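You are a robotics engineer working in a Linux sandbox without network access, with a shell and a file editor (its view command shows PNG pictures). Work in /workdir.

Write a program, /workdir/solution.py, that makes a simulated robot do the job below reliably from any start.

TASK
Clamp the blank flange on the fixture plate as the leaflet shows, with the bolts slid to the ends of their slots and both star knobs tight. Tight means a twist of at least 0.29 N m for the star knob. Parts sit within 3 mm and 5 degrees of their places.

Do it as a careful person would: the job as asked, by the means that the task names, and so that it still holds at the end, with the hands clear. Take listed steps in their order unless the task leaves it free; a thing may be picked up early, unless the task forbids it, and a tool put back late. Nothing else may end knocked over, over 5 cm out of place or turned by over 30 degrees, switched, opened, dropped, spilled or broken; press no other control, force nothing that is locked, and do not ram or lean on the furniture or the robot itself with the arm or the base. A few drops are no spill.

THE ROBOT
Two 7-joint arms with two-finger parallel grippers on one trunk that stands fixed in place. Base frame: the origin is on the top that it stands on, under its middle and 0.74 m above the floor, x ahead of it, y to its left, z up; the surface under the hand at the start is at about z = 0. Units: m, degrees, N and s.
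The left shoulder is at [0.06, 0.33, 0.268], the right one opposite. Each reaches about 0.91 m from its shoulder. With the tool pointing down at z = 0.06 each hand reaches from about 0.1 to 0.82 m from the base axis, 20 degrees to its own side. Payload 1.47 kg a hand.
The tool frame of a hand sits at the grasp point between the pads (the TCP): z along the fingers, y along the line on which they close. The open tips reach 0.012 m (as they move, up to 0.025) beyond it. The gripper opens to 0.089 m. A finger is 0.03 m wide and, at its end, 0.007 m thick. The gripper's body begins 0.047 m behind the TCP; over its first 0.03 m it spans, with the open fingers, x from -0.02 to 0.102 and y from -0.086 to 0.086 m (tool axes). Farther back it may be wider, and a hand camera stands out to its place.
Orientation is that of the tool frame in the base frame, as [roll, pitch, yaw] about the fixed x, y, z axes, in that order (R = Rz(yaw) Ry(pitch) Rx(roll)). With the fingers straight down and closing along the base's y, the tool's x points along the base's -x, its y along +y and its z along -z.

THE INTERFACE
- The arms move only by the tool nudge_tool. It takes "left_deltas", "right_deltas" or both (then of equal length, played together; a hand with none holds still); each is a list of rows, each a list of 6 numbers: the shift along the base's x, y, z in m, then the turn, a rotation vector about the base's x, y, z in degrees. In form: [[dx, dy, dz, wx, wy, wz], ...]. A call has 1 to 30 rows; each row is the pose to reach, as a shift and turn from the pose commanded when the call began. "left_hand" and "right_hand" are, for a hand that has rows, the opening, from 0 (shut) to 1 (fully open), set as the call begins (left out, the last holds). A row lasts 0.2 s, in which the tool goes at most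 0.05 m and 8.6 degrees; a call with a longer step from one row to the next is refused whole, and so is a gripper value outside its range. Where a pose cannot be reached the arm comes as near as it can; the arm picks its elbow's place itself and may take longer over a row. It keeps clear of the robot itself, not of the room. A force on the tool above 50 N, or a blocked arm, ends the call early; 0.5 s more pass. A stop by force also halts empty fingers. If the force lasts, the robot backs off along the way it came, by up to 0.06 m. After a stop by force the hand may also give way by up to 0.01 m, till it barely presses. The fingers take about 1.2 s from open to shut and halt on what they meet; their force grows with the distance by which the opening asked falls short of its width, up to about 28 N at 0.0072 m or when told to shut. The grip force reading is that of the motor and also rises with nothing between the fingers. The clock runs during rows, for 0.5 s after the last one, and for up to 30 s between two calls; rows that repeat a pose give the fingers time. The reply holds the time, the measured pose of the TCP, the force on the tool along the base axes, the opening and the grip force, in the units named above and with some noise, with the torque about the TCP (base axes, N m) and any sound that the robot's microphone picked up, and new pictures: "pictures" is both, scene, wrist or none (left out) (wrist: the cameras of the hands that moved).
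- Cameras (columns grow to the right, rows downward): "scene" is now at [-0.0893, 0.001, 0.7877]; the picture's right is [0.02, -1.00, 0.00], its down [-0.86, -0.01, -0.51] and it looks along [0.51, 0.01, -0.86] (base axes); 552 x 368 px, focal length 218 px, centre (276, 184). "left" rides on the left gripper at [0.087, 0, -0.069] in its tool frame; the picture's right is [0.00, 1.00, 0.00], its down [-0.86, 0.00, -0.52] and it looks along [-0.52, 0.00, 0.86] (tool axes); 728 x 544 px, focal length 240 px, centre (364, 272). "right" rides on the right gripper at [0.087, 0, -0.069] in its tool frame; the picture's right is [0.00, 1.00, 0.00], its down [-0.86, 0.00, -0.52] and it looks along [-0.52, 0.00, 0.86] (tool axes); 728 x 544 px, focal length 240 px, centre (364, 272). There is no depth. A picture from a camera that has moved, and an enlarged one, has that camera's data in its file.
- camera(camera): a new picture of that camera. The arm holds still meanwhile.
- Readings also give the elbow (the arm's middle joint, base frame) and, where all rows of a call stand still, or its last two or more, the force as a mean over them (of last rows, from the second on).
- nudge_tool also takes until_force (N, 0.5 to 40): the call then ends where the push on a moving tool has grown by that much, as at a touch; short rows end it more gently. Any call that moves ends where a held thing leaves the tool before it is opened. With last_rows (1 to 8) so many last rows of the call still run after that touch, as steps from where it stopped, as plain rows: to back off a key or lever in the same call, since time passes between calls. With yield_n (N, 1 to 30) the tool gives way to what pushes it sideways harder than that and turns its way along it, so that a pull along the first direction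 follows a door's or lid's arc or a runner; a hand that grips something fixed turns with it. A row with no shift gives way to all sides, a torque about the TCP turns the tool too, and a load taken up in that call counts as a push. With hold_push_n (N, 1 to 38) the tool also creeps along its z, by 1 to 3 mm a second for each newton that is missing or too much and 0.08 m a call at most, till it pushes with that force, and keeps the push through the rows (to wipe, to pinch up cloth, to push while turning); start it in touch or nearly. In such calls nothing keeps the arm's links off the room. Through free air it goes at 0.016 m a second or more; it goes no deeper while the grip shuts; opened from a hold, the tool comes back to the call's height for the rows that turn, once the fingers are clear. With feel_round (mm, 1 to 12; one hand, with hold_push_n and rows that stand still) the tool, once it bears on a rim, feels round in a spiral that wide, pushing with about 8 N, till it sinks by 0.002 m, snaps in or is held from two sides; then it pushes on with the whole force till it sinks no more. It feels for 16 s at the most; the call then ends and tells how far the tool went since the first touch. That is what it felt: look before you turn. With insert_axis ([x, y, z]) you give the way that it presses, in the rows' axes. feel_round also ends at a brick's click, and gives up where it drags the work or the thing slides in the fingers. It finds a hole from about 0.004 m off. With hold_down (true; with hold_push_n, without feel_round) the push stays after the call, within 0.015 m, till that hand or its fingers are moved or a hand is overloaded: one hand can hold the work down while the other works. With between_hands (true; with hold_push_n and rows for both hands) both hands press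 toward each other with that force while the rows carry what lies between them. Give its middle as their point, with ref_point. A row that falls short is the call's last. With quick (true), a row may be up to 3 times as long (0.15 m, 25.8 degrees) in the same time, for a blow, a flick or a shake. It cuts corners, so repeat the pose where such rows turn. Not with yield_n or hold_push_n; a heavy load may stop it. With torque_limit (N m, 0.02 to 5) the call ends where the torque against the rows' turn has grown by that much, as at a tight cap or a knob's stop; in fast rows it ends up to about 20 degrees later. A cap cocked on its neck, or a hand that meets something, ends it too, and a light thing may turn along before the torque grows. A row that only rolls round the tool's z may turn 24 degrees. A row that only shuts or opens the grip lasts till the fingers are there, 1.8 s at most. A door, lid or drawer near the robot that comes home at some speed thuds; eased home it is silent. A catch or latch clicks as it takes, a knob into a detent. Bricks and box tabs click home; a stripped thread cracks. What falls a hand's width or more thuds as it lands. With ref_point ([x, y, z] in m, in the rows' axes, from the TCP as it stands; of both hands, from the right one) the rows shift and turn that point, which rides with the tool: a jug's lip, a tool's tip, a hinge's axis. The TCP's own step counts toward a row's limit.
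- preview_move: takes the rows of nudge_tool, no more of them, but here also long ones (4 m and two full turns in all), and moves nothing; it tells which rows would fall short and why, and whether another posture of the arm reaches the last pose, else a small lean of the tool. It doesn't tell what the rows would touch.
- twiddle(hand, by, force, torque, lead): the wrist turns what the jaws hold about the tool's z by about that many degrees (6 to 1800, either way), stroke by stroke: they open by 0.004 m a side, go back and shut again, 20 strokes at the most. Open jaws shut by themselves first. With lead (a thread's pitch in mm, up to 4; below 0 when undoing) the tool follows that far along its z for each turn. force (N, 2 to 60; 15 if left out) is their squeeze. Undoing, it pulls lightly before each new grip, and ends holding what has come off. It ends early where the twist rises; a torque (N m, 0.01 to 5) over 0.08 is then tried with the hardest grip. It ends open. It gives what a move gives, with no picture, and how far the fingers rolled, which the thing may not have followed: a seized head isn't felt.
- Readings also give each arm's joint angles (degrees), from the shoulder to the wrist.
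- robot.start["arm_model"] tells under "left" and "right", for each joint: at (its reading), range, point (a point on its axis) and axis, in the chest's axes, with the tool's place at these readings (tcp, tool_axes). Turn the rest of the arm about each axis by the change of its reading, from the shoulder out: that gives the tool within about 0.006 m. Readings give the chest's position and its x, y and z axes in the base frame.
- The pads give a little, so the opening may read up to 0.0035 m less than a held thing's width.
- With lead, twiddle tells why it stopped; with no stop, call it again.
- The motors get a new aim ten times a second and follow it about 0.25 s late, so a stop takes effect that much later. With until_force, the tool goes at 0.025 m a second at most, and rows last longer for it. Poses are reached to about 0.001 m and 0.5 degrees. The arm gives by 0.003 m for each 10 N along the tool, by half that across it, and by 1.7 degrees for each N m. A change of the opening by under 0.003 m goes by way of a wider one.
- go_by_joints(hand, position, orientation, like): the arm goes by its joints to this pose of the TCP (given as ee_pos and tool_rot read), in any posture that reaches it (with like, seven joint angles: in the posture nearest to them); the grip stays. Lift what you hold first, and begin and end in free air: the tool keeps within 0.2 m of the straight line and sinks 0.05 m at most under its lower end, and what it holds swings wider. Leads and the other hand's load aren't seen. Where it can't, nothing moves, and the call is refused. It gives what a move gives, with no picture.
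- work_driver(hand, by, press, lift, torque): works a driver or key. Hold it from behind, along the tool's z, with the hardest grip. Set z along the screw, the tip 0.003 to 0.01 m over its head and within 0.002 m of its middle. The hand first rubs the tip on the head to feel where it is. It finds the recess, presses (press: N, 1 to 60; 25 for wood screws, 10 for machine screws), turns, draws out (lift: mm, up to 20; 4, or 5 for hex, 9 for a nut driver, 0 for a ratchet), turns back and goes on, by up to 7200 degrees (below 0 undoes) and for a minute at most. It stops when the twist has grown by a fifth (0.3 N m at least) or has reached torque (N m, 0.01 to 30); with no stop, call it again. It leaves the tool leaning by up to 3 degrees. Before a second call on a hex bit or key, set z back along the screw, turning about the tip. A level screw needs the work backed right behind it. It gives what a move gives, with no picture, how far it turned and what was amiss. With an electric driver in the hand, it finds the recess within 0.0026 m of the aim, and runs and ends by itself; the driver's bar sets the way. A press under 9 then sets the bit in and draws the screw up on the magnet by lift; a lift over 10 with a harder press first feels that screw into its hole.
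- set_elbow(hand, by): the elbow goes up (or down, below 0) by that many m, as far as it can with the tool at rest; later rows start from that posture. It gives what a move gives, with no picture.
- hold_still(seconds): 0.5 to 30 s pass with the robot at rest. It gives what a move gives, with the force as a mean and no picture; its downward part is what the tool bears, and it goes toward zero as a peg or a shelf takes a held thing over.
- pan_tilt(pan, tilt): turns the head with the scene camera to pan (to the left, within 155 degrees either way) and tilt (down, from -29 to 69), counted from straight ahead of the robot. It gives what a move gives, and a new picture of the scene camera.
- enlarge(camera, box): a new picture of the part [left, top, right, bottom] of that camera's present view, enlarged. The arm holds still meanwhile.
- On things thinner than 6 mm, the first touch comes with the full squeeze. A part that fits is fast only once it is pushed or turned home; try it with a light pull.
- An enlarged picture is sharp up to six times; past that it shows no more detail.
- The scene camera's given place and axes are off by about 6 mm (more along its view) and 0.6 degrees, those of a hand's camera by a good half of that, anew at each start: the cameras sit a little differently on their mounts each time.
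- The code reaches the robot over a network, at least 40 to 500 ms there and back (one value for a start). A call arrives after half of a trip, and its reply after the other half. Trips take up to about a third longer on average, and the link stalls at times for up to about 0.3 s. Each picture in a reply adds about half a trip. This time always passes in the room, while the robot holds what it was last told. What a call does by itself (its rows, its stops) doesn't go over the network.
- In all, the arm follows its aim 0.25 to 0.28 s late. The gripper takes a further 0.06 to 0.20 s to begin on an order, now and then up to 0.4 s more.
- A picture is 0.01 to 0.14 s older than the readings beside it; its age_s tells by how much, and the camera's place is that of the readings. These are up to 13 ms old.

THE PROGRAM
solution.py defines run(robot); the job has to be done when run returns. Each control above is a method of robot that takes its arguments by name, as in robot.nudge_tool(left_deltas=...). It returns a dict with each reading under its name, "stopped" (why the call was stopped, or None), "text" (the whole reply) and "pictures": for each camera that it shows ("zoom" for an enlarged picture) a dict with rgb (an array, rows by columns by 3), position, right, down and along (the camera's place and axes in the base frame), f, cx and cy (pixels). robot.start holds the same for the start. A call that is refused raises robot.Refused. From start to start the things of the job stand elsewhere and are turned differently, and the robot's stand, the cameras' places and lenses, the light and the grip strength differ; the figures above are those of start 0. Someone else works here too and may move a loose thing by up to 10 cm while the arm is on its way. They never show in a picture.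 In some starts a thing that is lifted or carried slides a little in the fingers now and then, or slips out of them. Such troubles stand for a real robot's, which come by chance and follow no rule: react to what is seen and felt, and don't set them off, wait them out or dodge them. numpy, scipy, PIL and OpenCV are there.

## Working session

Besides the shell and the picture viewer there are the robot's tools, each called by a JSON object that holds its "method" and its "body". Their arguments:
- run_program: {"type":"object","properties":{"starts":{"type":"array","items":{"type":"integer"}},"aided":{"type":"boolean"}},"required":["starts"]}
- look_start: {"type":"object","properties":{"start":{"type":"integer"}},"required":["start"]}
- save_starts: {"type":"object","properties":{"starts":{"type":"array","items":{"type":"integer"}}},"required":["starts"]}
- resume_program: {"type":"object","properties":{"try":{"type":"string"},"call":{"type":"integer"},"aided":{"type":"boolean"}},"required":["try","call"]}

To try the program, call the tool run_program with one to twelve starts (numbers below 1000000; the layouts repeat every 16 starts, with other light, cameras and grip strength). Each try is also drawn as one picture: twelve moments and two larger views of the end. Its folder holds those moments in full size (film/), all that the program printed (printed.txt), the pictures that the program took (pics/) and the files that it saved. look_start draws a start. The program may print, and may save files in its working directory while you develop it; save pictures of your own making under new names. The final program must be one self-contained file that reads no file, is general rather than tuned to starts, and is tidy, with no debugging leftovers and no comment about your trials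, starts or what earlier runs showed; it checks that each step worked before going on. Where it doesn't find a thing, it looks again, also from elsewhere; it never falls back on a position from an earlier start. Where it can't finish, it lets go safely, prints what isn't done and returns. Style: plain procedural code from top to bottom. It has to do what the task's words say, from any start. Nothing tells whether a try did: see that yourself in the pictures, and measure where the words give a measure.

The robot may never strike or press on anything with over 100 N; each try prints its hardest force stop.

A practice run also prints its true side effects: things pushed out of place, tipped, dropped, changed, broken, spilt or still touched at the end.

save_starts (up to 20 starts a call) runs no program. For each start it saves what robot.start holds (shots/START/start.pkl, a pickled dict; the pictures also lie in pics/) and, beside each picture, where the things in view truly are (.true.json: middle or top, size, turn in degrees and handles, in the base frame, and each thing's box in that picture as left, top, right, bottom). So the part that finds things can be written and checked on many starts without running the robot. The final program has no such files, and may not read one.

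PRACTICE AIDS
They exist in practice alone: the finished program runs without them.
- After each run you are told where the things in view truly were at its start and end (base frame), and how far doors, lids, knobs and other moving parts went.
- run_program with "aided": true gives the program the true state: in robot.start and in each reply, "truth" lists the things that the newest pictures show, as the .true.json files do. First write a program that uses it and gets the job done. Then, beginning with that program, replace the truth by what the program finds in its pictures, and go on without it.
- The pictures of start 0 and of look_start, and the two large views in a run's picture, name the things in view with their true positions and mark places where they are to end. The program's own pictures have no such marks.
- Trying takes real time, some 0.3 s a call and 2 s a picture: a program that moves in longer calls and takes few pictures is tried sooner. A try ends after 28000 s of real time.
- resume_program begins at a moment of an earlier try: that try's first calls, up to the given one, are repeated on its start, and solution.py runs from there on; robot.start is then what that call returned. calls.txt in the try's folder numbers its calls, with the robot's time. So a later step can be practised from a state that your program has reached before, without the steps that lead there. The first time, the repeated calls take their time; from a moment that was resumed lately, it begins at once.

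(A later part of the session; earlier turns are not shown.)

```bash
cd /workdir && cat src/10_geom.py src/20_model.py src/30_vision.py
```

```text
"""Clamps the blank flange on the drilling fixture, in the order of the leaflet."""
import functools
import itertools

import cv2
import numpy as np
from scipy import ndimage
from scipy.spatial import ConvexHull
from scipy.spatial.transform import Rotation

MM = 0.001
UP = np.array([0.0, 0.0, 1.0])
STEEL, DARK, RED, GOLD, BLUE = range(5)


# ---------------------------------------------------------------- poses (4 x 4 matrices)

def frame(position=(0, 0, 0), turn=(0, 0, 0)):
    """The pose at a position, turned by a rotation vector in degrees."""
    pose = np.eye(4)
    pose[:3, :3] = cv2.Rodrigues(np.radians(np.array(turn, float)))[0]
    pose[:3, 3] = position
    return pose


def apply(pose, points):
    return np.asarray(points, float) @ pose[:3, :3].T + pose[:3, 3]


def inverse(pose):
    return np.linalg.inv(pose)


def turn_of(pose):
    return Rotation.from_matrix(pose[:3, :3]).as_rotvec(degrees=True)


def yaw_of(pose):
    return np.degrees(np.arctan2(pose[1, 0], pose[0, 0]))


def lean_of(pose):
    """Degrees between a pose's z and the upright."""
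    return np.degrees(np.arccos(np.clip(pose[2, 2], -1, 1)))


def wrap(angle, period=360.0):
    return (angle + period / 2) % period - period / 2


def unit(vectors):
    vectors = np.asarray(vectors, float)
    return vectors / (np.linalg.norm(vectors, axis=-1, keepdims=True) + 1e-12)


def shifted(pose, shift):
    return frame(shift) @ pose


def pointing_down(position, yaw):
    """The tool pose with the fingers straight down and the camera on the side of yaw."""
    return frame(position, (0, 0, yaw)) @ frame(turn=(180, 0, 0))



# ---------------------------------------------------------------- shapes (given in mm, kept in m)

def circle(radius, x=0.0, y=0.0, corners=32):
    angles = (np.arange(corners) + 0.5) * 2 * np.pi / corners
    return np.c_[x + radius * np.cos(angles), y + radius * np.sin(angles)]


def star(outer, inner):
    angles = np.arange(60) * 2 * np.pi / 60
    radii = inner + (outer - inner) * (1 + np.cos(6 * angles)) / 2
    return np.c_[radii * np.cos(angles), radii * np.sin(angles)]


def oblong(xs, ys):
    (x0, x1), (y0, y1) = sorted(xs), sorted(ys)
    return np.array([[x0, y0], [x1, y0], [x1, y1], [x0, y1]])


def solid(outline, z0, z1, colour=STEEL, top=None):
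    """An anticlockwise outline drawn up from z0 to z1, where it may have become another."""
    lower, upper = np.c_[outline, [z0] * len(outline)], np.c_[outline if top is None else top, [z1] * len(outline)]
    return dict(lower=lower * MM, upper=upper * MM, colour=colour)


def block(xs, ys, zs, colour=STEEL):
    return solid(oblong(xs, ys), *sorted(zs), colour)


def turned(profile, colour=STEEL, x=0.0, y=0.0):
    """A round body from its (radius, height) profile."""
    return [solid(circle(r0, x, y), z0, z1, colour, circle(r1, x, y))
            for (r0, z0), (r1, z1) in zip(profile, profile[1:]) if z1 > z0]


def hull(solids):
    """The bounding planes and the corners of some solids, for sight lines and clearances."""
    corners = [np.r_[body['lower'], body['upper']] for body in solids]
    planes = [np.unique(ConvexHull(points).equations.round(6), axis=0) for points in corners]
    corners = np.concatenate(corners)
    box = dict(planes=np.c_[np.r_[np.eye(3), -np.eye(3)], np.r_[-corners.max(0), corners.min(0)]], first=[0])
    return dict(planes=np.concatenate(planes), first=np.cumsum([0] + [len(p) for p in planes[:-1]]), corners=corners, box=box)


def gaps(body, points):
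    """How far each point lies outside a hull; negative inside."""
    heights = body['planes'][:, :3] @ points.T + body['planes'][:, 3:]
    return np.maximum.reduceat(heights, body['first']).min(0)


def crossed(body, points, eye):
    """For each solid of a hull and each point, whether the solid lies between the point and the eye."""
    heights = body['planes'][:, :3] @ points.T + body['planes'][:, 3:] + 0.1 * MM
    slopes = body['planes'][:, :3] @ (eye - points).T + 1e-12
    enter = np.maximum.reduceat(np.where(slopes < 0, -heights / slopes, 0), body['first'])
    leave = np.minimum.reduceat(np.where(slopes > 0, -heights / slopes, 1), body['first'])
    return enter < leave


def spread(a, b, step):
    """Points at even distances of about step along the line from a to b."""
    count = max(1, round(np.linalg.norm(b - a) / step))
    return a + (b - a) * ((np.arange(count) + 0.5) / count)[:, None]


def shape(solids, holes=(), step=2.0):
    """A model: its hull, points along its edges and points on its faces.

    A hole is (radius, x, y, height of its mouth, 1 if that looks up, else -1)."""
    step *= MM
    edges, skin = [], []

    def add_edge(a, b, normal_a, normal_b, crease, owner):
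        points = spread(a, b, step)
        edges.extend(np.r_[point, (b - a) / len(points), normal_a, normal_b, crease, owner] for point in points)

    for owner, body in enumerate(solids):
        lower, upper = body['lower'], body['upper']
        normals = unit(np.cross(np.roll(lower, -1, 0) - lower, upper - lower))
        walked = 0.0
        for i, normal in enumerate(normals):
            j = (i + 1) % len(lower)
            add_edge(lower[i], lower[j], normal, -UP, True, owner)
            add_edge(upper[i], upper[j], normal, UP, True, owner)
            add_edge(lower[j], upper[j], normal, normals[j], normal @ normals[j] < 0.5, owner)
            length = np.linalg.norm(lower[j] - lower[i])
            for share in np.arange(-walked % (2 * step), length, 2 * step) / length:
                ends = [ring[i] + (ring[j] - ring[i]) * share for ring in (lower, upper)]
                skin.extend(np.r_[point, normal, body['colour'], owner] for point in spread(*ends, 2 * step))
            walked += length
        for ring, normal in ((lower, -UP), (upper, UP)):
            lines = [spread(ring[:, k].min(keepdims=True), ring[:, k].max(keepdims=True), 2 * step)[:, 0] for k in range(3)]
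            for x, y, z in itertools.product(*lines):
                within = cv2.pointPolygonTest(ring[:, :2].astype(np.float32), (x, y), False) > 0
                if within and all(np.hypot(x / MM - hole[1], y / MM - hole[2]) > hole[0] for hole in holes):
                    skin.append(np.r_[x, y, z, normal, body['colour'], owner])
    for radius, x, y, z, side in holes:
        ring = np.c_[circle(radius, x, y, 24), np.full(24, z)] * MM
        for a, b in zip(ring, np.roll(ring, -1, 0)):
            add_edge(a, b, side * UP, side * UP, True, -1)
    model, edges, skin = hull(solids), np.array(edges), np.array(skin)
    middle = (model['corners'].min(0) + model['corners'].max(0)) / 2
    return dict(model, edges=edges, skin=skin, middle=middle, colour=int(skin[:, 6].max()),
                radius=np.linalg.norm(model['corners'] - middle, axis=1).max())


def through(radius, x, height):
    """Both mouths of a hole that runs through a part."""
    return [(radius, x, 0, height, 1), (radius, x, 0, 0, -1)]


def plate_shape():
    solids = [block((-85, 75), (-74.3, 74.3), (0, 34))]
    holes = [(10.6, 0, 0, 34, 1)]
    for side in (1, -1):
        solids += [block((-85, 75), (99.7 * side, 155 * side), (0, 34)),
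                   block((-85, 12), (74.3 * side, 99.7 * side), (0, 12)),
                   block((12, 75), (74.3 * side, 99.7 * side), (0, 34)),
                   block((-50, 12), (74.3 * side, 80.5 * side), (22, 34)),
                   block((-50, 12), (93.5 * side, 99.7 * side), (22, 34)),
                   block((-12, 12), (155 * side, 179 * side), (0, 6))]
        solids += turned([(7.8, 34), (7.8, 43.4)], x=55 * side) + turned([(7.8, 34), (7.8, 43.4)], y=55 * side)
        holes.append((6.1, 0, 128 * side, 34, 1))
    return shape(solids, holes, 4)


MODELS = {
    'plate': plate_shape(),
    'leaflet': shape([solid(oblong((-96, 96), (-210, 210)), 0, 265, top=oblong((38, 40), (-210, 210)))], step=8),
    'mast': shape(turned([(46, 0), (46, 50), (30, 50), (30, 600)]), step=6),
    'column': shape(turned([(64, 0), (64, 18), (46, 18), (46, 150), (64, 170), (64, 340)]), step=5),
    'keep_off': shape(turned([(65, 0), (73, 17), (80, 27), (84, 40), (84, 340)]), step=4),
    'holder': shape([block((-28, 28), (-80, 80), (0, 22), BLUE)], step=3),
    'bolt': shape([block((-11.8, 11.8), (-11.8, 11.8), (0, 7.7), DARK)] + turned([(5.8, 7.7), (5.8, 58)], DARK)
                  + turned([(5.85, 58), (5.85, 76.5), (5, 78)])),
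    'post': shape(turned([(5.8, 0), (5.8, 12), (11.7, 12), (11.7, 32), (3.9, 32), (3.9, 39.3)])),
    'plug': shape(turned([(9.6, 0), (9.6, 14), (14.8, 14), (14.8, 43.8), (12.9, 46)], GOLD)),
    'flange': shape(turned([(65, 0), (65, 10), (24, 10), (24, 32)]), through(15.2, 0, 32), 3),
    'strap': shape([solid([[-44.5, -14], [28.5, -14], [44.5, -8], [44.5, 8], [28.5, 14], [-44.5, 14]], 0, 14, DARK)],
                   through(7.7, 8.5, 14) + through(4.7, -32.3, 14)),
    'washer': shape(turned([(13.7, 0), (13.7, 8)]), through(7.4, 0, 8)),
    'knob': shape(turned([(11.8, 0), (11.8, 17)]) + [solid(star(24.9, 18.8), 17, 29.5, RED)]),
}


# What stands loose on the table, large things first, and the turn after which each looks the same.
COUNTS = dict(holder=1, flange=1, knob=2, plug=1, strap=2, bolt=2, post=2, washer=2)
PERIODS = dict(holder=180, knob=60, strap=360, bolt=90)

# The turns that take a part from upright into the other ways in which it can lie.
FALLS = dict(bolt=[(0, 94.9, 0)], post=[(0, 90, 0)], plug=[(0, 90, 0), (0, 180, 0)], flange=[(0, 180, 0)],
             strap=[(90, 0, 0), (-90, 0, 0)], washer=[(0, 90, 0)], knob=[(0, 58, 0), (0, 180, 0)], holder=[])


def resting_poses(name, fallen=False):
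    """The poses in which a part can rest with its middle over the origin."""
    model, poses = MODELS[name], []
    for turn in FALLS[name] if fallen else [(0, 0, 0)]:
        pose = frame(turn=turn) @ frame(-model['middle'])
        corners = apply(pose, model['corners'])
        period = 360 if 0 < lean_of(pose) < 179 else PERIODS.get(name, 1)
        count = int(np.ceil(np.radians(period) * np.hypot(*corners.T[:2]).max() / 0.007))
        poses += [frame(-UP * corners[:, 2].min(), UP * yaw) @ pose for yaw in np.arange(count) * period / count]
    return poses


def tip_reach(opening):
    """How far the finger tips stand beyond the TCP."""
    return np.interp(opening, [0, 0.027, 0.044, 0.0525, 0.071, 0.089], [0.025, 0.0252, 0.024, 0.0226, 0.0187, 0.012])


@functools.cache
def gripper_shape(opening_mm, with_camera=True):
    """The gripper in the tool frame."""
    half, tip = opening_mm / 2, tip_reach(opening_mm * MM) / MM
    solids = [block((-25, 25), (-50, 50), (-47, -80)), block((-38, 38), (-50, 50), (-80, -150)),
              block((-45, 45), (-45, 45), (-150, -230)), block((-58, -30), (-18, 18), (-80, -118))]
    for side in (1, -1):
        solids += [block((-15, 15), (side * half, side * (half + 7)), (tip, tip - 50)),
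                   block((-12, 12), (side * half, side * (half + 12.5)), (tip - 12, tip - 50)),
                   block((-13, 13), (side * (half + 2), side * (half + 21)), (tip - 40, tip - 62)),
                   block((-13, 13), (side * half / 2, side * (half + 44)), (tip - 60, tip - 105))]
    if with_camera:
        solids += [block((78, 118), (-22, 22), (-60, -97)), block((30, 78), (-15, 15), (-78, -97))]
    return hull(solids)


# ---------------------------------------------------------------- pictures

MOUNT = frame((0.087, 0, -0.069), (0, -31.16, 0)) @ frame(turn=(0, 0, 90))


def view_of(picture, pose, screens=()):
    """A picture made ready for measuring; screens are the (hull, pose) that may hide things in it."""
    image = cv2.GaussianBlur(np.sqrt(picture['rgb'].astype(np.float32)), (0, 0), 0.7)
    return dict(image=image, pose=pose, f=picture['f'], centre=np.array([picture['cx'], picture['cy']]) - 0.5,
                screens=list(screens), fields={}, table=None)


def project(view, points):
    x, y, z = view['pose'][:3, :3].T @ (points.reshape(-1, 3).T - view['pose'][:3, 3:])
    scale = view['f'] / np.maximum(z, MM)
    return np.stack([x * scale + view['centre'][0], y * scale + view['centre'][1]], 1).reshape(*points.shape[:-1], 2)


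def in_picture(view, pixels, border=3):
    return ((pixels > border) & (pixels < np.array(view['image'].shape[1::-1]) - 1 - border)).all(-1)


def pixels_per_metre(view, point):
    return view['f'] / max(0.03, (point - view['pose'][:3, 3]) @ view['pose'][:3, 2])


def sample(image, pixels):
    pixels = pixels.astype(np.float32)
    return cv2.remap(image, pixels[..., 0], pixels[..., 1], cv2.INTER_LINEAR, borderMode=cv2.BORDER_REPLICATE)


def in_sight(view, points):
    """Which points are in the picture with no screen before them."""
    seen = in_picture(view, project(view, points))
    for body, place in view['screens']:
        local, eye = apply(inverse(place), points), apply(inverse(place), view['pose'][:3, 3])
        doubtful = seen & crossed(body['box'], local, eye)[0]
        if doubtful.any():
            seen[doubtful] = ~crossed(body, local[doubtful], eye).any(0)
    return seen


def unhidden(model, pose, view, rows):
    """Those rows of a model's edges or skin that neither the model itself nor a screen hides."""
    hidden = crossed(model, rows[:, :3], apply(inverse(pose), view['pose'][:3, 3]))
    rows = rows[~(hidden & (np.arange(len(hidden))[:, None] != rows[:, -1])).any(0)]
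    return rows[in_sight(view, apply(pose, rows[:, :3]))]


def facing_edges(model, pose, view):
    """The outlines and creases of a model that are turned toward the camera."""
    edges = model['edges']
    rays = apply(inverse(pose), view['pose'][:3, 3]) - edges[:, :3]
    front_a, front_b = (rays * edges[:, 6:9]).sum(1) > 0, (rays * edges[:, 9:12]).sum(1) > 0
    return edges[(front_a != front_b) | (front_a & (edges[:, 12] > 0))]


def drawn_edges(edges, pose, view):
    """The pixel, the direction and the length in pixels of each piece of edge."""
    pixels = project(view, apply(pose, edges[:, :3]))
    runs = project(view, apply(pose, edges[:, :3] + edges[:, 3:6])) - pixels
    return pixels, unit(runs), np.linalg.norm(runs, axis=1)


def edge_field(view, blur):
    """Where the picture has edges and how they run, spread over about blur pixels; 128 is none, 50 off it a full one."""
    level = max(0, round(2 * np.log2(blur)))
    if level not in view['fields']:
        blur = 2 ** (level / 2)
        image = cv2.GaussianBlur(view['image'], (0, 0), blur / 3)
        dx, dy = (cv2.Sobel(image, -1, *order, scale=1 / 8) for order in ((1, 0), (0, 1)))
        along, across = (dx * dx - dy * dy).sum(2), 2 * (dx * dy).sum(2)
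        power = np.hypot(along, across) + 1e-9
        width = np.hypot(1.2, blur / 3)
        ridge = (power / cv2.dilate(power, np.ones((2 * round(width) + 1,) * 2))) ** 2
        weight = ridge / (power + (0.25 / width) ** 2) * np.hypot(1, 2 * blur / width)
        field = cv2.GaussianBlur(np.dstack([along * weight, across * weight]), (0, 0), blur)
        view['fields'][level] = (field * 50 + 128.5).clip(0, 255).astype(np.uint8)
    return view['fields'][level]


def edge_scores(model, pose, view, shifts, tolerance):
    """The share of a model's edges that the picture shows, for each shift of the model."""
    edges = unhidden(model, pose, view, facing_edges(model, pose, view))
    if len(edges) < 10:
        return np.zeros(len(shifts))
    edges = edges[::1 + len(edges) // 250]
    _, runs, lengths = drawn_edges(edges, pose, view)
    field = edge_field(view, tolerance * pixels_per_metre(view, apply(pose, model['middle'])))
    found = (sample(field, project(view, apply(pose, edges[:, :3]) + shifts[:, None])) - 128.0) / 50
    agreement = found[..., 0] * (runs[:, 1] ** 2 - runs[:, 0] ** 2) - found[..., 1] * 2 * runs[:, 0] * runs[:, 1]
    return np.minimum(agreement, 1) @ lengths / lengths.sum()


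def colours(view):
    """For each colour, how well each pixel has it (0 to 255); measured against the table's colour, which cancels the cast."""
    if 'colours' not in view['fields']:
        def ramp(values, none, full):
            return np.clip((values - none) / (full - none), 0, 1)

        red, green, blue = np.moveaxis(2 * np.log((view['image'] + 0.5) / (view['table'] + 0.5)), 2, 0)
        cold, grey = blue - red, ramp(blue - green, 0.42, 0.34) * ramp(blue - red, -0.1, -0.04)
        shares = {
            STEEL: ramp(cold, 0.05, 0.13) * ramp(cold, 0.36, 0.28) * ramp(green, -1.1, -0.7),
            DARK: ramp(0.4 * green - cold, -0.35, -0.5) * grey,
            RED: ramp(red - green, 0.25, 0.45) * ramp(blue - green, -0.4, -0.2),
            GOLD: ramp(blue - green, -0.15, -0.35),
            BLUE: ramp(blue - green, 0.34, 0.42)}
        view['fields']['colours'] = {colour: (share * 255).astype(np.uint8) for colour, share in shares.items()}
    return view['fields']['colours']


def facing_skin(model, pose, view):
    """The visible points of a model's faces, and how squarely the camera sees each."""
    eye, skin = apply(inverse(pose), view['pose'][:3, 3]), model['skin'][::1 + len(model['skin']) // 400]
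    skin = skin[(unit(eye - skin[:, :3]) * skin[:, 3:6]).sum(1) > 0.2]
    seen = unhidden(model, pose, view, skin)
    return seen, (unit(eye - seen[:, :3]) * seen[:, 3:6]).sum(1)


def colour_scores(model, pose, view, shifts):
    """The share of a model's main colour that the picture shows, for each shift of the model."""
    skin, weights = facing_skin(model, pose, view)
    weights = weights * (skin[:, 6] == model['colour']) * (0.05 + (skin[:, 3:6] @ pose[2, :3]).clip(0))
    if not weights.any():
        return np.zeros(len(shifts))
    return sample(colours(view)[model['colour']], project(view, apply(pose, skin[:, :3]) + shifts[:, None])) @ weights / weights.sum() / 255


def match_scores(model, pose, view, shifts, tolerance):
    """How well edges and, where the table's colour is known, colours agree with a model."""
    scores = edge_scores(model, pose, view, shifts, tolerance)
    return scores if view['table'] is None else scores * (0.25 + 0.75 * colour_scores(model, pose, view, shifts))


def match(model, pose, views, tolerance):
    return np.mean([match_scores(model, pose, view, np.zeros((1, 3)), tolerance)[0] for view in views])


def level_shifts(reach_x, reach_y, step):
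    xs, ys = (np.arange(-round(reach / step), round(reach / step) + 1) * step for reach in (reach_x, reach_y))
    return np.array([(x, y, 0) for x in xs for y in ys])


def best_match(model, poses, views, shifts, tolerance):
    """Of some poses, each under all shifts, the one whose edges the pictures show best; and its score."""
    scores = np.array([np.mean([match_scores(model, pose, view, shifts, tolerance) for view in views], 0) for pose in poses])
    i, j = np.unravel_index(scores.argmax(), scores.shape)
    return shifted(poses[i], shifts[j]), scores[i, j]


def nearest_edges(model, pose, view, reach):
    """A model's visible edge points, with the picture's edge next to each: points, pixels, normals, weights."""
    edges = unhidden(model, pose, view, facing_edges(model, pose, view))
    if not len(edges):
        return np.zeros((0, 3)), np.zeros((0, 2)), np.zeros((0, 2)), np.zeros(0)
    pixels, runs, lengths = drawn_edges(edges, pose, view)
    normals = np.c_[-runs[:, 1], runs[:, 0]]
    reach = max(1.5, reach * pixels_per_metre(view, apply(pose, model['middle'])))
    offsets = np.arange(-round(2 * reach) - 2, round(2 * reach) + 3) / 2
    lines = pixels[:, None] + normals[:, None] * offsets[:, None]
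    profiles = np.mean([sample(view['image'], lines + runs[:, None] * aside) for aside in (-1.5, 0, 1.5)], 0)
    slopes = np.linalg.norm(profiles[:, 2:] - profiles[:, :-2], axis=2)
    before, middle, after, offsets = slopes[:, :-2], slopes[:, 1:-1], slopes[:, 2:], offsets[2:-2]
    peaks = (middle >= after) & (middle > before) & (middle > 0.15)
    best = np.arange(len(edges)), (peaks * np.sqrt(middle) * np.exp(-(offsets / reach) ** 2)).argmax(1)
    fine = (before[best] - after[best]) / (4 * (before[best] - 2 * middle[best] + after[best]) - 1e-9)
    found = pixels + normals * (offsets[best[1]] + fine.clip(-0.5, 0.5))[:, None]
    return edges[:, :3], found, normals, peaks[best] * lengths / lengths.mean()


def solve(misses, weights, scales, values, spreads):
    """Robust least squares: the values with the smallest misses, each expected within its spread of zero."""
    first = misses(values)
    slopes = np.transpose([(misses(values + step) - first) / step.sum() for step in np.diag(spreads) * 0.001])
    change = np.zeros(len(values))
    for _ in range(8):
        trust = weights / (scales ** 2 + (first + slopes @ change) ** 2) / 20
        change = -np.linalg.solve(slopes.T @ (slopes * trust[:, None]) + np.diag(spreads ** -2.0),
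                                  slopes.T @ (trust * first) + values / spreads ** 2)
    return values + change


def fit(model, pose, views, spreads, axes=np.eye(3), reaches=(3, 2, 1.2, 0.8)):
    """Moves a model until its edges lie on those of the pictures.

    The spreads tell how far it may shift along the axes (mm) and turn about them (degrees)."""
    pivot = frame(apply(pose, model['middle']))
    pivot[:3, :3] = axes

    def moved(values):
        return pivot @ frame(values[:3] * MM, values[3:]) @ inverse(pivot) @ pose

    def misses(values):
        return np.concatenate([((project(view, apply(moved(values), points)) - pixels) * normals).sum(1)
                               for view, (points, pixels, normals, _) in zip(views, found)])

    values = np.zeros(6)
    for reach in reaches:
        found = [nearest_edges(model, moved(values), view, reach * MM) for view in views]
        scales = np.concatenate([np.full(len(edges[0]), max(0.4, reach * MM / 4 * pixels_per_metre(view, pivot[:3, 3])))
                                 for view, edges in zip(views, found)])
        values = solve(misses, np.concatenate([edges[3] for edges in found]), scales, values, np.maximum(spreads, 1e-3))
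    return moved(values)
```

```bash
cd /workdir && cat src/35_find.py src/40_kin.py src/50_motion.py
```

```text
# ---------------------------------------------------------------- recognising

USUAL_SCORE = dict(bolt=0.47, post=0.43)
SURE = 0.65


def calibrate(plate, views):
    """The plate's pose and both cameras' places on the hands, from hand pictures that show the plate."""
    model = MODELS['plate']

    def placed(values):
        return shifted(plate, np.r_[values[12:14] * MM, 0]) @ frame(turn=UP * values[14])

    def mounts(values):
        return {hand: MOUNT @ frame(errors[:3] * MM, errors[3:]) for hand, errors in zip(HANDS, values[:12].reshape(2, 6))}

    def corrected(values):
        mount = mounts(values)
        return [dict(view, pose=view['tool'] @ mount[view['hand']]) for view in views]

    def misses(values):
        pose = placed(values)
        return np.concatenate([((project(view, apply(pose, points)) - pixels) * normals).sum(1)
                               for view, (points, pixels, normals, _) in zip(corrected(values), found)])

    views = [view for view in views if in_sight(view, apply(plate, model['skin'][::10, :3])).mean() > 0.4]
    guesses = [best_match(model, [plate], [view], level_shifts(0.036, 0.036, 0.003), 0.004)[0] for view in views]
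    found = [nearest_edges(model, fit(model, guess, [view], [8, 8, 8, 1, 1, 1.5], reaches=(6, 4, 3)), view, 2 * MM)
             for guess, view in zip(guesses, views)]
    values, spreads = np.zeros(15), np.array([5, 5, 5, 0.6, 0.6, 0.6] * 2 + [20, 20, 2])
    for reach in (3, 2, 1.5, 1, 1):
        values = solve(misses, np.concatenate([edges[3] for edges in found]), 0.2 + reach / 4, values, spreads)
        found = [nearest_edges(model, placed(values), view, reach * MM) for view in corrected(values)]
    return placed(values), mounts(values), match(model, placed(values), corrected(values), 1.5 * MM)


def table_colour(views, plate):
    ground = apply(plate, level_shifts(0.2, 0.45, 0.02) + UP * MM)
    return np.median(np.concatenate([sample(view['image'], project(view, ground)[None])[0, in_sight(view, ground)] for view in views]), 0)


def colour_votes(views, cells):
    """For each colour and each cell of the table, how well the pictures agree that a thing of that colour is there."""
    votes, total = np.zeros((5, *cells.shape)), 0.0
    for view in views:
        seen = in_sight(view, cells.reshape(-1, 3) + UP * 0.012).reshape(cells.shape[:2])
        weights = seen / ((cells - view['pose'][:3, 3]) ** 2).sum(2)
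        total = total + weights
        for level, height in enumerate((0.008, 0.015, 0.03)):
            pixels = project(view, cells + UP * height)
            for colour, image in colours(view).items():
                votes[colour, ..., level] += sample(image, pixels) * weights / 255
    return votes.max(3) / (total + 1)


def share_seen(view, model, pose):
    """How much of the side of a model that faces a camera is in its picture."""
    skin = model['skin'][::1 + len(model['skin']) // 80]
    skin = skin[((apply(inverse(pose), view['pose'][:3, 3]) - skin[:, :3]) * skin[:, 3:6]).sum(1) > 0]
    return in_sight(view, apply(pose, skin[:, :3])).sum() / max(len(skin), 1)


def best_views(views, model, pose, count):
    """Pictures that show much of a model, from near and from different sides."""
    rays = np.array([view['pose'][:3, 3] - apply(pose, model['middle']) for view in views]).reshape(-1, 3)
    shares = np.array([share_seen(view, model, pose) for view in views])
    worths, chosen = (shares > 0.35) * shares ** 2 * [view['f'] for view in views] / np.linalg.norm(rays, axis=1), []
    while len(chosen) < count and worths.any():
        best = worths.argmax()
        chosen.append(views[best])
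        worths *= np.minimum(np.linalg.norm(unit(rays) - unit(rays[best]), axis=1) / 0.8, 1)
    return chosen


def examine(name, poses, views, reach):
    """The best fit of a resting part near some poses, and its score."""
    model = MODELS[name]
    views = best_views(views, model, poses[0], 4)
    if not views:
        return poses[0], 0.0
    pose, _ = best_match(model, poses, views, level_shifts(reach, reach, reach / 8), max(0.002, reach / 7))
    pose = fit(model, pose, views, [3, 3, 0, 0, 0, 8], reaches=(max(3, reach / 7 / MM), 2, 1.2, 0.8))
    return pose, match(model, pose, views, 0.002) / USUAL_SCORE.get(name, 0.65)


def among(view, things):
    """The same picture, with some things as further screens."""
    return dict(view, screens=view['screens'] + [(MODELS[thing['name']], thing['pose']) for thing in things])


def room_at(things, points):
    """How far each point is from the nearest thing."""
    return np.min([gaps(MODELS[thing['name']], apply(inverse(thing['pose']), points)) for thing in things], 0)


def detect(views, known, wanted, middle, reach, fallen=False):
    """Finds the wanted numbers of parts on a stretch of the table, apart from the known things."""
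    views = [among(view, known) for view in views]
    cells = (level_shifts(*reach, 0.004) + middle * [1, 1, 0]).reshape(2 * round(reach[0] / 0.004) + 1, -1, 3)
    votes, found = colour_votes(views, cells), []
    for names in (('holder', 'flange', 'knob', 'plug', 'strap'), ('bolt', 'post', 'washer')):
        options = []
        for name in (name for name in names if wanted.get(name)):
            model, rests = MODELS[name], resting_poses(name, fallen)
            size = np.hypot(*apply(rests[0], model['corners']).T[:2]).max()
            marked = votes[model['colour']] > 0.55
            marked[marked] = room_at(known + found, cells[marked] + UP * 0.007) > 0.003
            near, wide = (ndimage.gaussian_filter(marked * votes[model['colour']], size / scale) for scale in (0.009, 0.003))
            heat = near - wide
            peaks = (heat == ndimage.maximum_filter(heat, 7)) & (heat > 0.12)
            for seed in cells[peaks][np.argsort(-heat[peaks])[:16]]:
                pose, score = examine(name, [shifted(pose, seed) for pose in rests], views, max(0.016, size / 3))
                options.append(dict(name=name, pose=pose, score=score))
        for part in sorted(options, key=lambda part: -part['score']):
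            free = room_at(known + found, apply(part['pose'], MODELS[part['name']]['skin'][:, :3])).min() > -0.004
            if part['score'] > 0.35 and free and sum(other['name'] == part['name'] for other in found) < wanted[part['name']]:
                found.append(part)
    return found

# ---------------------------------------------------------------- the arms

def about(axis, degrees):
    """Rotation matrices about the y (1) or z (2) axis, for any array of angles."""
    i, j = (axis + 1) % 3, (axis + 2) % 3
    angle = np.radians(degrees)
    matrix = np.zeros(np.shape(angle) + (3, 3))
    matrix[..., axis, axis] = 1
    matrix[..., i, i] = matrix[..., j, j] = np.cos(angle)
    matrix[..., j, i], matrix[..., i, j] = np.sin(angle), -np.sin(angle)
    return matrix


def arm_model(start, hand):
    """An arm's links as they lie with all joints at zero, where the axes are z and y in turn."""
    given = start['arm_model'][hand]
    pose, points, signs = frame(start['chest position']), [], []
    for point, axis, angle in zip(np.array(given['point']), unit(given['axis']), given['at']):
        points.append(apply(pose, point))
        signs.append(np.sign((pose[:3, :3] @ axis).sum()))
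        pose = pose @ frame(point) @ frame(turn=-angle * axis) @ frame(-point)
    return dict(shoulder=points[0], upper=points[3] - points[0], fore=points[4] - points[3],
                hand=apply(pose, given['tcp']) - points[4], signs=np.array(signs), limits=np.array(given['range']))


def arm_chain(arm, joints):
    """Shoulder, elbow, wrist and the tool's pose at joint angles (one set or an array of them)."""
    angles = np.asarray(joints) * arm['signs']
    links = list(itertools.accumulate((about(2 - i % 2, angles[..., i]) for i in range(7)), np.matmul))
    elbow = arm['shoulder'] + links[2] @ arm['upper']
    wrist = elbow + links[3] @ arm['fore']
    tool = np.tile(np.eye(4), angles.shape[:-1] + (1, 1))
    tool[..., :3, :3], tool[..., :3, 3] = links[6] @ about(2, 180), wrist + links[5] @ arm['hand']
    return elbow, wrist, tool


def posture(arm, pose):
    """The joint angles for a tool pose with the elbow upright over the arm's line; None if out of reach."""
    last = np.arange(-166.0, 167, 2)
    hand = pose[:3, :3] @ about(2, -last - 180)
    wrist = pose[:3, 3] - hand @ arm['hand'] - arm['shoulder']
    upper, fore = np.linalg.norm(arm['upper']), np.linalg.norm(arm['fore'])
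    cosine = ((wrist ** 2).sum(1) - upper ** 2 - fore ** 2) / (2 * upper * fore)
    bend = np.degrees(np.arccos(cosine.clip(-1, 1)) + np.arctan2(*arm['upper'][::2]) - np.arctan2(*arm['fore'][::2]))
    bent = arm['upper'] + about(1, bend) @ arm['fore']
    heading = np.degrees(np.arctan2(wrist[:, 1], wrist[:, 0]))
    pitch = np.degrees(np.arctan2(np.hypot(*wrist.T[:2]), wrist[:, 2]) - np.arctan2(bent[:, 0], bent[:, 2]))
    end = (about(2, heading) @ about(1, pitch + bend)).transpose(0, 2, 1) @ hand
    twist, nod = np.degrees([np.arctan2(-end[:, 0, 1], end[:, 1, 1]), np.arctan2(-end[:, 2, 0], end[:, 2, 2])])
    rows, miss = np.c_[heading, pitch, 0 * last, bend, twist, nod, last] * arm['signs'], end[:, 2, 1]
    usable = ((rows > arm['limits'][:, 0] + 3) & (rows < arm['limits'][:, 1] - 3)).all(1)
    usable &= (cosine < 0.95) & (abs(rows[:, 4]) < 110) & (rows[:, 5] > 8)
    roots = np.flatnonzero((miss[:-1] * miss[1:] <= 0) & usable[:-1] & usable[1:])
    found = [rows[i] + (rows[i + 1] - rows[i]) * miss[i] / (miss[i] - miss[i + 1]) for i in roots]
    return min(found, key=lambda angles: abs(angles[4]), default=None)


# ---------------------------------------------------------------- moving

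HANDS = ('left', 'right')
INWARD = {'left': -1, 'right': 1}
FULLY_OPEN = 0.089
CLEAR_HEIGHT = 0.095


class Stuck(Exception):
    """The job can't go on."""


class Trouble(Stuck):
    """A step that did not work, and may be tried again."""


class Lost(Trouble):
    """A part is no longer where it was thought to be."""

    def __init__(self, part):
        super().__init__(f'the {part["name"]} is not where it was')
        self.part = part


def other_hand(hand):
    return HANDS[1 - HANDS.index(hand)]


def call(job, control, **arguments):
    reply = getattr(job['robot'], control)(**arguments)
    job['now'].update(reply)
    return reply


def reading(job, hand, name):
    return np.array(job['now'][f'{hand}_{name}'], float)


def tool_pose(job, hand):
    pose = frame(reading(job, hand, 'ee_pos'))
    pose[:3, :3] = Rotation.from_euler('xyz', reading(job, hand, 'tool_rot'), degrees=True).as_matrix()
    return pose


def opening_of(job, hand):
    return float(reading(job, hand, 'gripper_width'))


def row_to(job, hand, pose):
    here = tool_pose(job, hand)
    return np.r_[pose[:3, 3] - here[:3, 3], turn_of(pose @ inverse(here))]


def nudge(job, hand, row, rows=1, **options):
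    """Plays a shift and turn in equal rows; tells whether the call ran to its end."""
    deltas = [(np.array(row, float) * (k + 1) / rows).tolist() for k in range(rows)]
    return call(job, 'nudge_tool', **{f'{hand}_deltas': deltas}, **options)['stopped'] is None


def glide(job, hand, pose, step=0.02, **options):
    """Moves the tool in a straight line."""
    row = row_to(job, hand, pose)
    rows = max(np.linalg.norm(row[:3]) / step, np.linalg.norm(row[3:]) / 6)
    return nudge(job, hand, row, int(np.clip(np.ceil(rows), 1, 30)), **options)


def set_fingers(job, hand, opening):
    for _ in range(3):
        if nudge(job, hand, np.zeros(6), **{f'{hand}_hand': min(1.0, opening / FULLY_OPEN)}):
            return


def swing(job, hand, pose, angles):
    """Moves the arm by its joints; tells whether it got there."""
    if np.allclose(pose, tool_pose(job, hand), atol=0.0004):
        return True
    orientation = Rotation.from_matrix(pose[:3, :3]).as_euler('xyz', degrees=True)
    try:
        call(job, 'go_by_joints', hand=hand, position=pose[:3, 3].tolist(), orientation=orientation.tolist(), like=angles.tolist())
    except job['robot'].Refused:
        return False
    check_hold(job)
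    return np.linalg.norm(row_to(job, hand, pose)[:3]) < 4 * MM


def around(job, hand, radius, heading, height, yaw=0.0, pitch=0.0):
    """A tool pose by its distance and heading (inward from ahead) from the arm's own axis."""
    axis = frame(job['arms'][hand]['shoulder'] * [1, 1, 0], (0, 0, heading * INWARD[hand]))
    return axis @ pointing_down((radius, 0, height), yaw) @ frame(turn=(0, pitch, 0))


def obstacles(things):
    """Points all over some things."""
    return np.concatenate([apply(thing['pose'], MODELS[thing['name']]['skin'][:, :3]) for thing in things])


def clearance(body, pose, cloud):
    """How far a hull stays from the points of a cloud, up to 0.03 m."""
    corners = apply(pose, body['corners'])
    near = cloud[((cloud > corners.min(0) - 0.03) & (cloud < corners.max(0) + 0.03)).all(1)]
    return gaps(body, apply(inverse(pose), near)).min(initial=0.03)


def lowest(body, pose):
    return apply(pose, body['corners'])[:, 2].min()


def carried(job, hand):
    """The hulls that ride with a tool, each with its pose in the tool frame."""
    bodies = [(gripper_shape(round(opening_of(job, hand) / MM)), np.eye(4))]
    if job['held'] is not None and job['held']['hand'] == hand:
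        bodies.append((MODELS[job['held']['part']['name']], inverse(job['held']['grip'])))
    return bodies


def arm_clearance(job, elbow, wrist, tool):
    """How far the forearm and the wrist stay from the leaflet, the only tall thing."""
    links = np.r_[np.linspace(elbow, wrist, 10), np.linspace(wrist, apply(tool, (0, 0, -0.2)), 4)]
    return min([gaps(MODELS['leaflet'], apply(inverse(thing['pose']), links)).min() - 0.06
                for thing in job['things'] if thing['name'] == 'leaflet'], default=1.0)


def way_is_clear(job, hand, postures):
    """Whether the arm passes everything when its joints go evenly from one posture to the next."""
    angles = np.concatenate([np.linspace(a, b, 3 + int(abs((b - a) * [1, 1, 1, 1, 0.5, 0.5, 0.2]).max() / 1.5))
                             for a, b in zip(postures, postures[1:])])
    elbows, wrists, tools = arm_chain(job['arms'][hand], angles)
    bodies, cloud = carried(job, hand), obstacles(others(job, job['held'] and job['held']['part']))

    def room(i, rise=0.0):
        poses = [(body, shifted(tools[i], UP * rise) @ grasp) for body, grasp in bodies]
        return min(arm_clearance(job, elbows[i], wrists[i], tools[i]),
                   *(min(clearance(body, pose, cloud), lowest(body, pose)) for body, pose in poses))

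    end_rooms = np.array([min(room(i), max(0.005, min(room(i, rise) for rise in (0.02, 0.04, 0.06)))) for i in (0, -1)])
    for i, tool in enumerate(tools):
        aside = np.linalg.norm(tools[[0, -1], :2, 3] - tool[:2, 3], axis=1)
        low = min(lowest(body, tool @ grasp) for body, grasp in bodies) < CLEAR_HEIGHT - 0.01
        if (low and aside.min() > 0.05) or room(i) < min(0.018, *(end_rooms - 0.002 + 0.15 * aside)):
            return False
    return True


def raised(job, hand, pose, height):
    """The pose drawn back and up till all that rides with the tool is at that height, and kept within reach."""
    rise = height - min(lowest(body, pose @ grasp) for body, grasp in carried(job, hand))
    back = UP - pose[:3, 2]
    pose = shifted(pose, back / back[2] * max(rise, 0))
    out = (pose[:3, 3] - job['arms'][hand]['shoulder']) * [1, 1, 0]
    nearer = [shifted(pose, unit(out) * shift * np.sign(0.4 - np.linalg.norm(out))) for shift in np.arange(0, 0.2, 0.02)]
    return next((option for option in nearer if posture(job['arms'][hand], option) is not None), pose)


def ways(job, hand, pose):
    """Lists of poses that may lead to a pose: straight there, then ever higher, then also near the arm's axis."""
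    yield [pose]
    here = tool_pose(job, hand)
    heights = (CLEAR_HEIGHT, 0.125, 0.16, 0.22, 0.3)
    for height in heights:
        up, over = raised(job, hand, here, height), raised(job, hand, pose, height)
        yield from ([up, pose], [over, pose], [up, over, pose])
    headings = [np.degrees(np.arctan2(*(end[:2, 3] - job['arms'][hand]['shoulder'][:2])[::-1])) * INWARD[hand] for end in (here, pose)]
    for height, radius in itertools.product(heights, (0.36, 0.26)):
        inner = [raised(job, hand, around(job, hand, radius, min(heading, 65), 0), height) for heading in headings]
        yield [raised(job, hand, here, height), *inner, raised(job, hand, pose, height), pose]


def travel(job, hand, pose):
    """Takes the tool through free air to a pose; tells whether it got there."""
    if other_hand(hand) not in job['parked']:
        park(job, other_hand(hand))
    job['parked'].discard(hand)
    return follow_a_way(job, hand, pose)


def clear_ways(job, hand, pose):
    """The ways to a pose that pass everything, each as its poses with their joint angles."""
    for way in ways(job, hand, pose):
        postures = [posture(job['arms'][hand], point) for point in way]
        if all(angles is not None for angles in postures) and way_is_clear(job, hand, [reading(job, hand, 'joint angles'), *postures]):
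            yield zip(way, postures)


def follow_a_way(job, hand, pose):
    options = clear_ways(job, hand, pose)
    for _ in range(6):
        before, way = tool_pose(job, hand), next(options, None)
        if way is None:
            return False
        if all(swing(job, hand, point, angles) for point, angles in way):
            return True
        if not np.allclose(before, tool_pose(job, hand), atol=0.002):
            options = clear_ways(job, hand, pose)
    return False


def check_hold(job):
    """Notices when the held part has left the fingers."""
    held = job['held']
    if held is None:
        return
    if 'left the tool' in str(job['now'].get('stopped')) or opening_of(job, held['hand']) < width_of(held['part']['name']) - 0.005:
        held['part']['pose'], job['held'] = held_pose(job), None
        raise Lost(held['part'])


def held_pose(job):
    return tool_pose(job, job['held']['hand']) @ inverse(job['held']['grip'])


def park(job, hand):
    """Takes an arm out of the way, to its own side."""
    if not follow_a_way(job, hand, around(job, hand, 0.4, -75, 0.33)):
        raise Trouble(f'the {hand} arm finds no way to its side')
    job['parked'].add(hand)
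```

```bash
cd /workdir && cat src/60_survey.py src/70_plan.py
```

```text
# ---------------------------------------------------------------- looking

def hand_view(job, hand, point=None, half_width=None):
    """A picture of a hand's camera; given a point, an enlarged one that shows half_width to its sides."""
    tool = tool_pose(job, hand)
    pose, lens = tool @ job['mounts'][hand], job['robot'].start['pictures'][hand]
    if point is None:
        picture = call(job, 'camera', camera=hand)['pictures'][hand]
    else:
        size, local = np.array(lens['rgb'].shape[1::-1]), apply(inverse(pose), point)
        half = size / size[1] * np.clip(half_width * lens['f'] / local[2], size[1] / 12, size[1] / 2)
        middle = np.clip(local[:2] / local[2] * lens['f'] + (lens['cx'], lens['cy']), half, size - half)
        picture = call(job, 'enlarge', camera=hand, box=np.r_[middle - half, middle + half].tolist())['pictures']['zoom']
    fingers = gripper_shape(round(opening_of(job, hand) / MM), with_camera=False)
    return dict(view_of(picture, pose, [(fingers, tool)]), hand=hand, tool=tool, **job['tints'][hand])


def scene_view(picture):
    pose = frame(picture['position'])
    pose[:3, :3] = Rotation.from_matrix(np.c_[picture['right'], picture['down'], picture['along']]).as_matrix()
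    return view_of(picture, pose)


def middle_of(thing):
    return apply(thing['pose'], MODELS[thing['name']]['middle'])


def others(job, *left_out):
    return [thing for thing in job['things'] if not any(thing is other for other in left_out)]


def clear_the_view(job):
    """Lifts both hands over the leaflet's height, opens them and takes them to the sides."""
    for hand in HANDS:
        here = tool_pose(job, hand)
        glide(job, hand, shifted(here, UP * max(0.0, 0.33 - here[2, 3])), **{f'{hand}_hand': 1.0})
    for hand in sorted(HANDS, key=lambda hand: tool_pose(job, hand)[1, 3] * INWARD[hand]):
        park(job, hand)


def find_standing(name, view, middles, reach, yaws):
    """Where a large thing stands in a picture of the scene camera, and how well it matches."""
    model, shifts = MODELS[name], level_shifts(*reach, 0.006)
    guesses = [best_match(model, [frame(middle, UP * yaw) for yaw in yaws], [view], shifts, 0.007)[0] for middle in middles]
    poses = [fit(model, guess, [view], [8, 8, 0, 0, 0, 4], reaches=(10, 7, 5)) for guess in guesses]
    return max(((pose, match(model, pose, [view], 0.004)) for pose in poses), key=lambda found: found[1])


def find_plate_and_leaflet(job):
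    """The rough places of the plate and the leaflet, from the scene camera."""
    for pan, tilt in ((0, 56), (20, 62), (-20, 50), (0, 44)):
        view = scene_view(call(job, 'pan_tilt', pan=pan, tilt=tilt)['pictures']['scene'])
        plate, plate_score = find_standing('plate', view, [(0.35, y, 0) for y in np.linspace(-0.4, 0.4, 5)], (0.16, 0.1), range(-20, 21, 4))
        behind = [apply(plate, (0.3, y, 0)) for y in np.linspace(-0.3, 0.3, 5)]
        leaflet, leaflet_score = find_standing('leaflet', view, behind, (0.16, 0.08), range(-32, 33, 4))
        if plate_score > 0.24 and leaflet_score > 0.35:
            job['plate'], job['leaflet'] = dict(name='plate', pose=plate), dict(name='leaflet', pose=leaflet)
            job['things'] += [job['plate'], job['leaflet']]
            return
    raise Trouble('the plate and the leaflet are not to be seen')


def bearing(job, hand, point):
    """A point's distance and heading from an arm's own axis."""
    out = point[:2] - job['arms'][hand]['shoulder'][:2]
    return np.linalg.norm(out), np.degrees(np.arctan2(out[1], out[0])) * INWARD[hand]


def look_at_plate(job, hand, turn):
    """Close pictures of the plate from four sides."""
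    radius, heading = bearing(job, hand, job['plate']['pose'][:3, 3])
    return [hand_view(job, hand) for yaw in (-130, -45, 45, 130)
            if travel(job, hand, around(job, hand, np.clip(radius, 0.24, 0.64), heading, 0.105, yaw + turn))]


def look_over_table(job, hand, turn):
    """Pictures of the table from above, round an arm's axis."""
    stations = [(0.36, heading, 0.3, 0, 20) for heading in (70, 25, -20)] + [(0.24, heading, 0.19, 0, 5) for heading in (-35, 20, 75)]
    return [hand_view(job, hand) for radius, heading, *rest in stations
            if travel(job, hand, around(job, hand, radius, heading + turn, *rest))]


def look_at(job, point, half_width, count, height=0.14):
    """Pictures of a place from several sides, with the nearer hand."""
    hand = min(HANDS, key=lambda hand: bearing(job, hand, point)[0] - 0.2 * (hand not in job['parked']))
    radius, heading = bearing(job, hand, point)
    set_fingers(job, hand, FULLY_OPEN)
    views = []
    for yaw, aside in ((-60, 0), (60, 0), (0, 0), (-120, 0), (120, 0), (-20, -20), (20, -35)):
        pose = around(job, hand, np.clip(radius, 0.22, 0.64), heading + aside, height, yaw)
        if len(views) < count and travel(job, hand, pose):
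            views.append(hand_view(job, hand, point, half_width))
    return views


def missing(job):
    """How many of each part are not found."""
    return {name: count - sum(thing['name'] == name for thing in job['things']) for name, count in COUNTS.items()}


def find_parts(job, views, middle, reach, fallen=False):
    """Adds the missing parts that some pictures show; a doubtful one gets a closer look first."""
    found = detect(views, job['things'], missing(job), middle, reach, fallen)
    job['things'] += found
    for part in found:
        if part['score'] < SURE:
            close = look_at(job, middle_of(part), 2.5 * MODELS[part['name']]['radius'], 2)
            views += close
            part['pose'], part['score'] = examine(part['name'], [part['pose']], [among(view, others(job, part)) for view in close], 0.008)
            if part['score'] < SURE:
                job['things'] = others(job, part)


def search_table(job, views, fallen=False):
    find_parts(job, views, apply(job['plate']['pose'], (0, -0.04, 0)), (0.34, 0.62), fallen)


def survey(job):
    """Measures the plate and the cameras' mounts, and finds all loose things."""
    views = []
    for turn in (0, 20, -20):
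        for hand in HANDS:
            views += look_at_plate(job, hand, turn) + look_over_table(job, hand, turn)
        plate, mounts, score = calibrate(job['plate']['pose'], views)
        if score < 0.4:
            continue
        job['plate']['pose'], job['mounts'] = plate, mounts
        for hand in HANDS:
            own = [view for view in views if view['hand'] == hand]
            for view in own:
                view['pose'] = view['tool'] @ mounts[hand]
            job['tints'][hand] = dict(table=table_colour([among(view, job['things']) for view in own], plate))
        measure_leaflet(job, views)
        views = [dict(view, **job['tints'][view['hand']]) for view in views]
        search_table(job, views)
        if not any(missing(job).values()):
            return
    if not all(job['tints'].values()):
        raise Trouble('the plate could not be measured')


def measure_leaflet(job, views):
    model, pose = MODELS['leaflet'], job['leaflet']['pose']
    views = sorted((dict(view, table=None) for view in views), key=lambda view: -share_seen(view, model, pose))[:4]
    pose, _ = best_match(model, [pose @ frame(turn=UP * yaw) for yaw in range(-4, 5, 2)], views, level_shifts(0.04, 0.024, 0.004), 0.005)
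    job['leaflet']['pose'] = fit(model, pose, views, [5, 5, 0, 0, 0, 2], reaches=(6, 4, 3))


# ---------------------------------------------------------------- choosing a grip

# In mm and degrees: the width between the pads, the height of the pinch on the part, how far the
# finger tips reach past the pinch, and the step between the tool's yaws on the part.
GRIPS = dict(bolt=(11.7, 64, 14, 15), post=(23.6, 24, 7, 15), plug=(29.4, 33, 10, 15), flange=(47.8, 22, 9.5, 15),
             strap=(28.2, 8, 6, 180), washer=(27.8, 5.5, 4, 15), knob=(45.2, 23.5, 7.5, 60))
SPARE = 0.014
HOVER = 0.06


def width_of(name):
    return GRIPS[name][0] * MM


@functools.cache
def grips(name):
    """The tool's poses on a part, in the part's frame, each after its cost; the best come first."""
    _, height, depth, step = GRIPS[name]
    options = []
    for yaw, pitch, aside, share in itertools.product(range(0, 360, step), (0, -10, 10, -20, 20, -30, 30, -45, 45, -60, 60, -90, 90),
                                                      (0, 10, -10), (1, 0.5)):
        pad = np.array([aside * MM, 0, tip_reach(width_of(name)) - depth * share * MM])
        options.append((abs(pitch) / 8 + abs(aside) / 7 + 3 * (1 - share),
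                        pointing_down(UP * height * MM, yaw) @ frame(turn=(0, pitch, 0)) @ frame(-pad)))
    return sorted(options, key=lambda option: option[0])


def strain(job, hand, opening, poses, cloud):
    """What it costs to have the gripper at some poses: little where there is room, infinite where it can't be."""
    arm, body = job['arms'][hand], gripper_shape(round(opening / MM))
    if lowest(body, poses[0]) < 0.0018 or poses[0][2, 2] > -0.45:
        return np.inf
    costs = []
    for pose in poses:
        angles = posture(arm, pose)
        if angles is None:
            return np.inf
        elbow, wrist, _ = arm_chain(arm, angles)
        room = min(clearance(body, shifted(pose, UP * 0.004), cloud) - 0.004, arm_clearance(job, elbow, wrist, pose))
        own_room = clearance(gripper_shape(round(opening / MM), with_camera=False), pose, job['keep_off'])
        apart = min(bearing(job, other_hand(hand), point)[0] for point in (wrist, pose[:3, 3]))
        if room < 0 or own_room < -0.003 or apart < 0.18:
            return np.inf
        limit = np.minimum(angles - arm['limits'][:, 0], arm['limits'][:, 1] - angles)[:6].min()
        costs.append(np.interp(room, [0, 0.004], [2, 0]) + np.interp(own_room, [-0.003, 0.002, 0.02], [10, 2, 0])
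                     + np.interp(apart, [0.18, 0.27], [10, 0]) + np.interp(limit, [3, 12], [2, 0])
                     + np.interp(np.linalg.norm(wrist - arm['shoulder']), [0.5, 0.62], [0, 1.5]) + abs(angles[6]) / 300)
    return max(costs)


def backed_off(pose, distance):
    return pose @ frame(-UP * distance)


def pick_strain(job, hand, name, pose, cloud):
    """The cost of coming to a grip, and the opening for it: wide open, the fingers pass on both sides of an arm's base."""
    way, opening = [backed_off(pose, HOVER * share) for share in (0, 0.25, 0.5, 1)], width_of(name) + SPARE
    cost, narrow = strain(job, hand, opening, way, cloud), gripper_shape(round(opening / MM))
    if cost > 4 and bearing(job, hand, pose[:3, 3])[0] < 0.13 and min(lowest(narrow, pose), clearance(narrow, pose, cloud)) > 0.0018:
        return min((cost, opening), (2 + strain(job, hand, FULLY_OPEN, way, cloud), FULLY_OPEN))
    return cost, opening


def place_strain(job, hand, name, pose, entry, cloud):
    return strain(job, hand, width_of(name) + SPARE, [shifted(pose, UP * rise) for rise in (0, entry + 0.03)], cloud)


def was_refused(job, hand, pose):
    return any(hand == other and np.linalg.norm(pose[:3, 3] - refused[:3, 3]) < 0.02 and np.linalg.norm(turn_of(pose @ inverse(refused))) < 18
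               for other, refused in job['refused'])


def choose_grip(job, part, targets, entry, suits=None):
    """The hand, grip and target with which a part is best taken from where it is to one of some targets."""
    name, best = part['name'], dict(cost=np.inf)
    here, there = obstacles(job['things']), obstacles(others(job, part))
    for (cost, grip), hand in itertools.product(grips(name), HANDS):
        pose = part['pose'] @ grip
        if cost >= best['cost']:
            break
        if abs(pose[2, 1]) > 0.15 or was_refused(job, hand, pose):
            continue
        pick_cost, opening = pick_strain(job, hand, name, pose, here)
        cost += pick_cost + 0.5 * (hand in job['parked'])
        for target in targets:
            if cost < best['cost'] and (suits is None or suits(hand, target @ grip)) and not was_refused(job, hand, target @ grip):
                total = cost + place_strain(job, hand, name, target @ grip, entry, there)
                if total < best['cost']:
                    best = dict(cost=total, part=part, hand=hand, grip=grip, opening=opening, target=target, entry=entry)
    return best


def cheapest(plans):
    return min(plans, key=lambda plan: plan['cost'], default=dict(cost=np.inf))


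def alike(name, pose):
    """The poses in which a part looks the same as in the given one."""
    return [pose @ frame(turn=UP * yaw) for yaw in range(0, 360, PERIODS.get(name, 30))]
```

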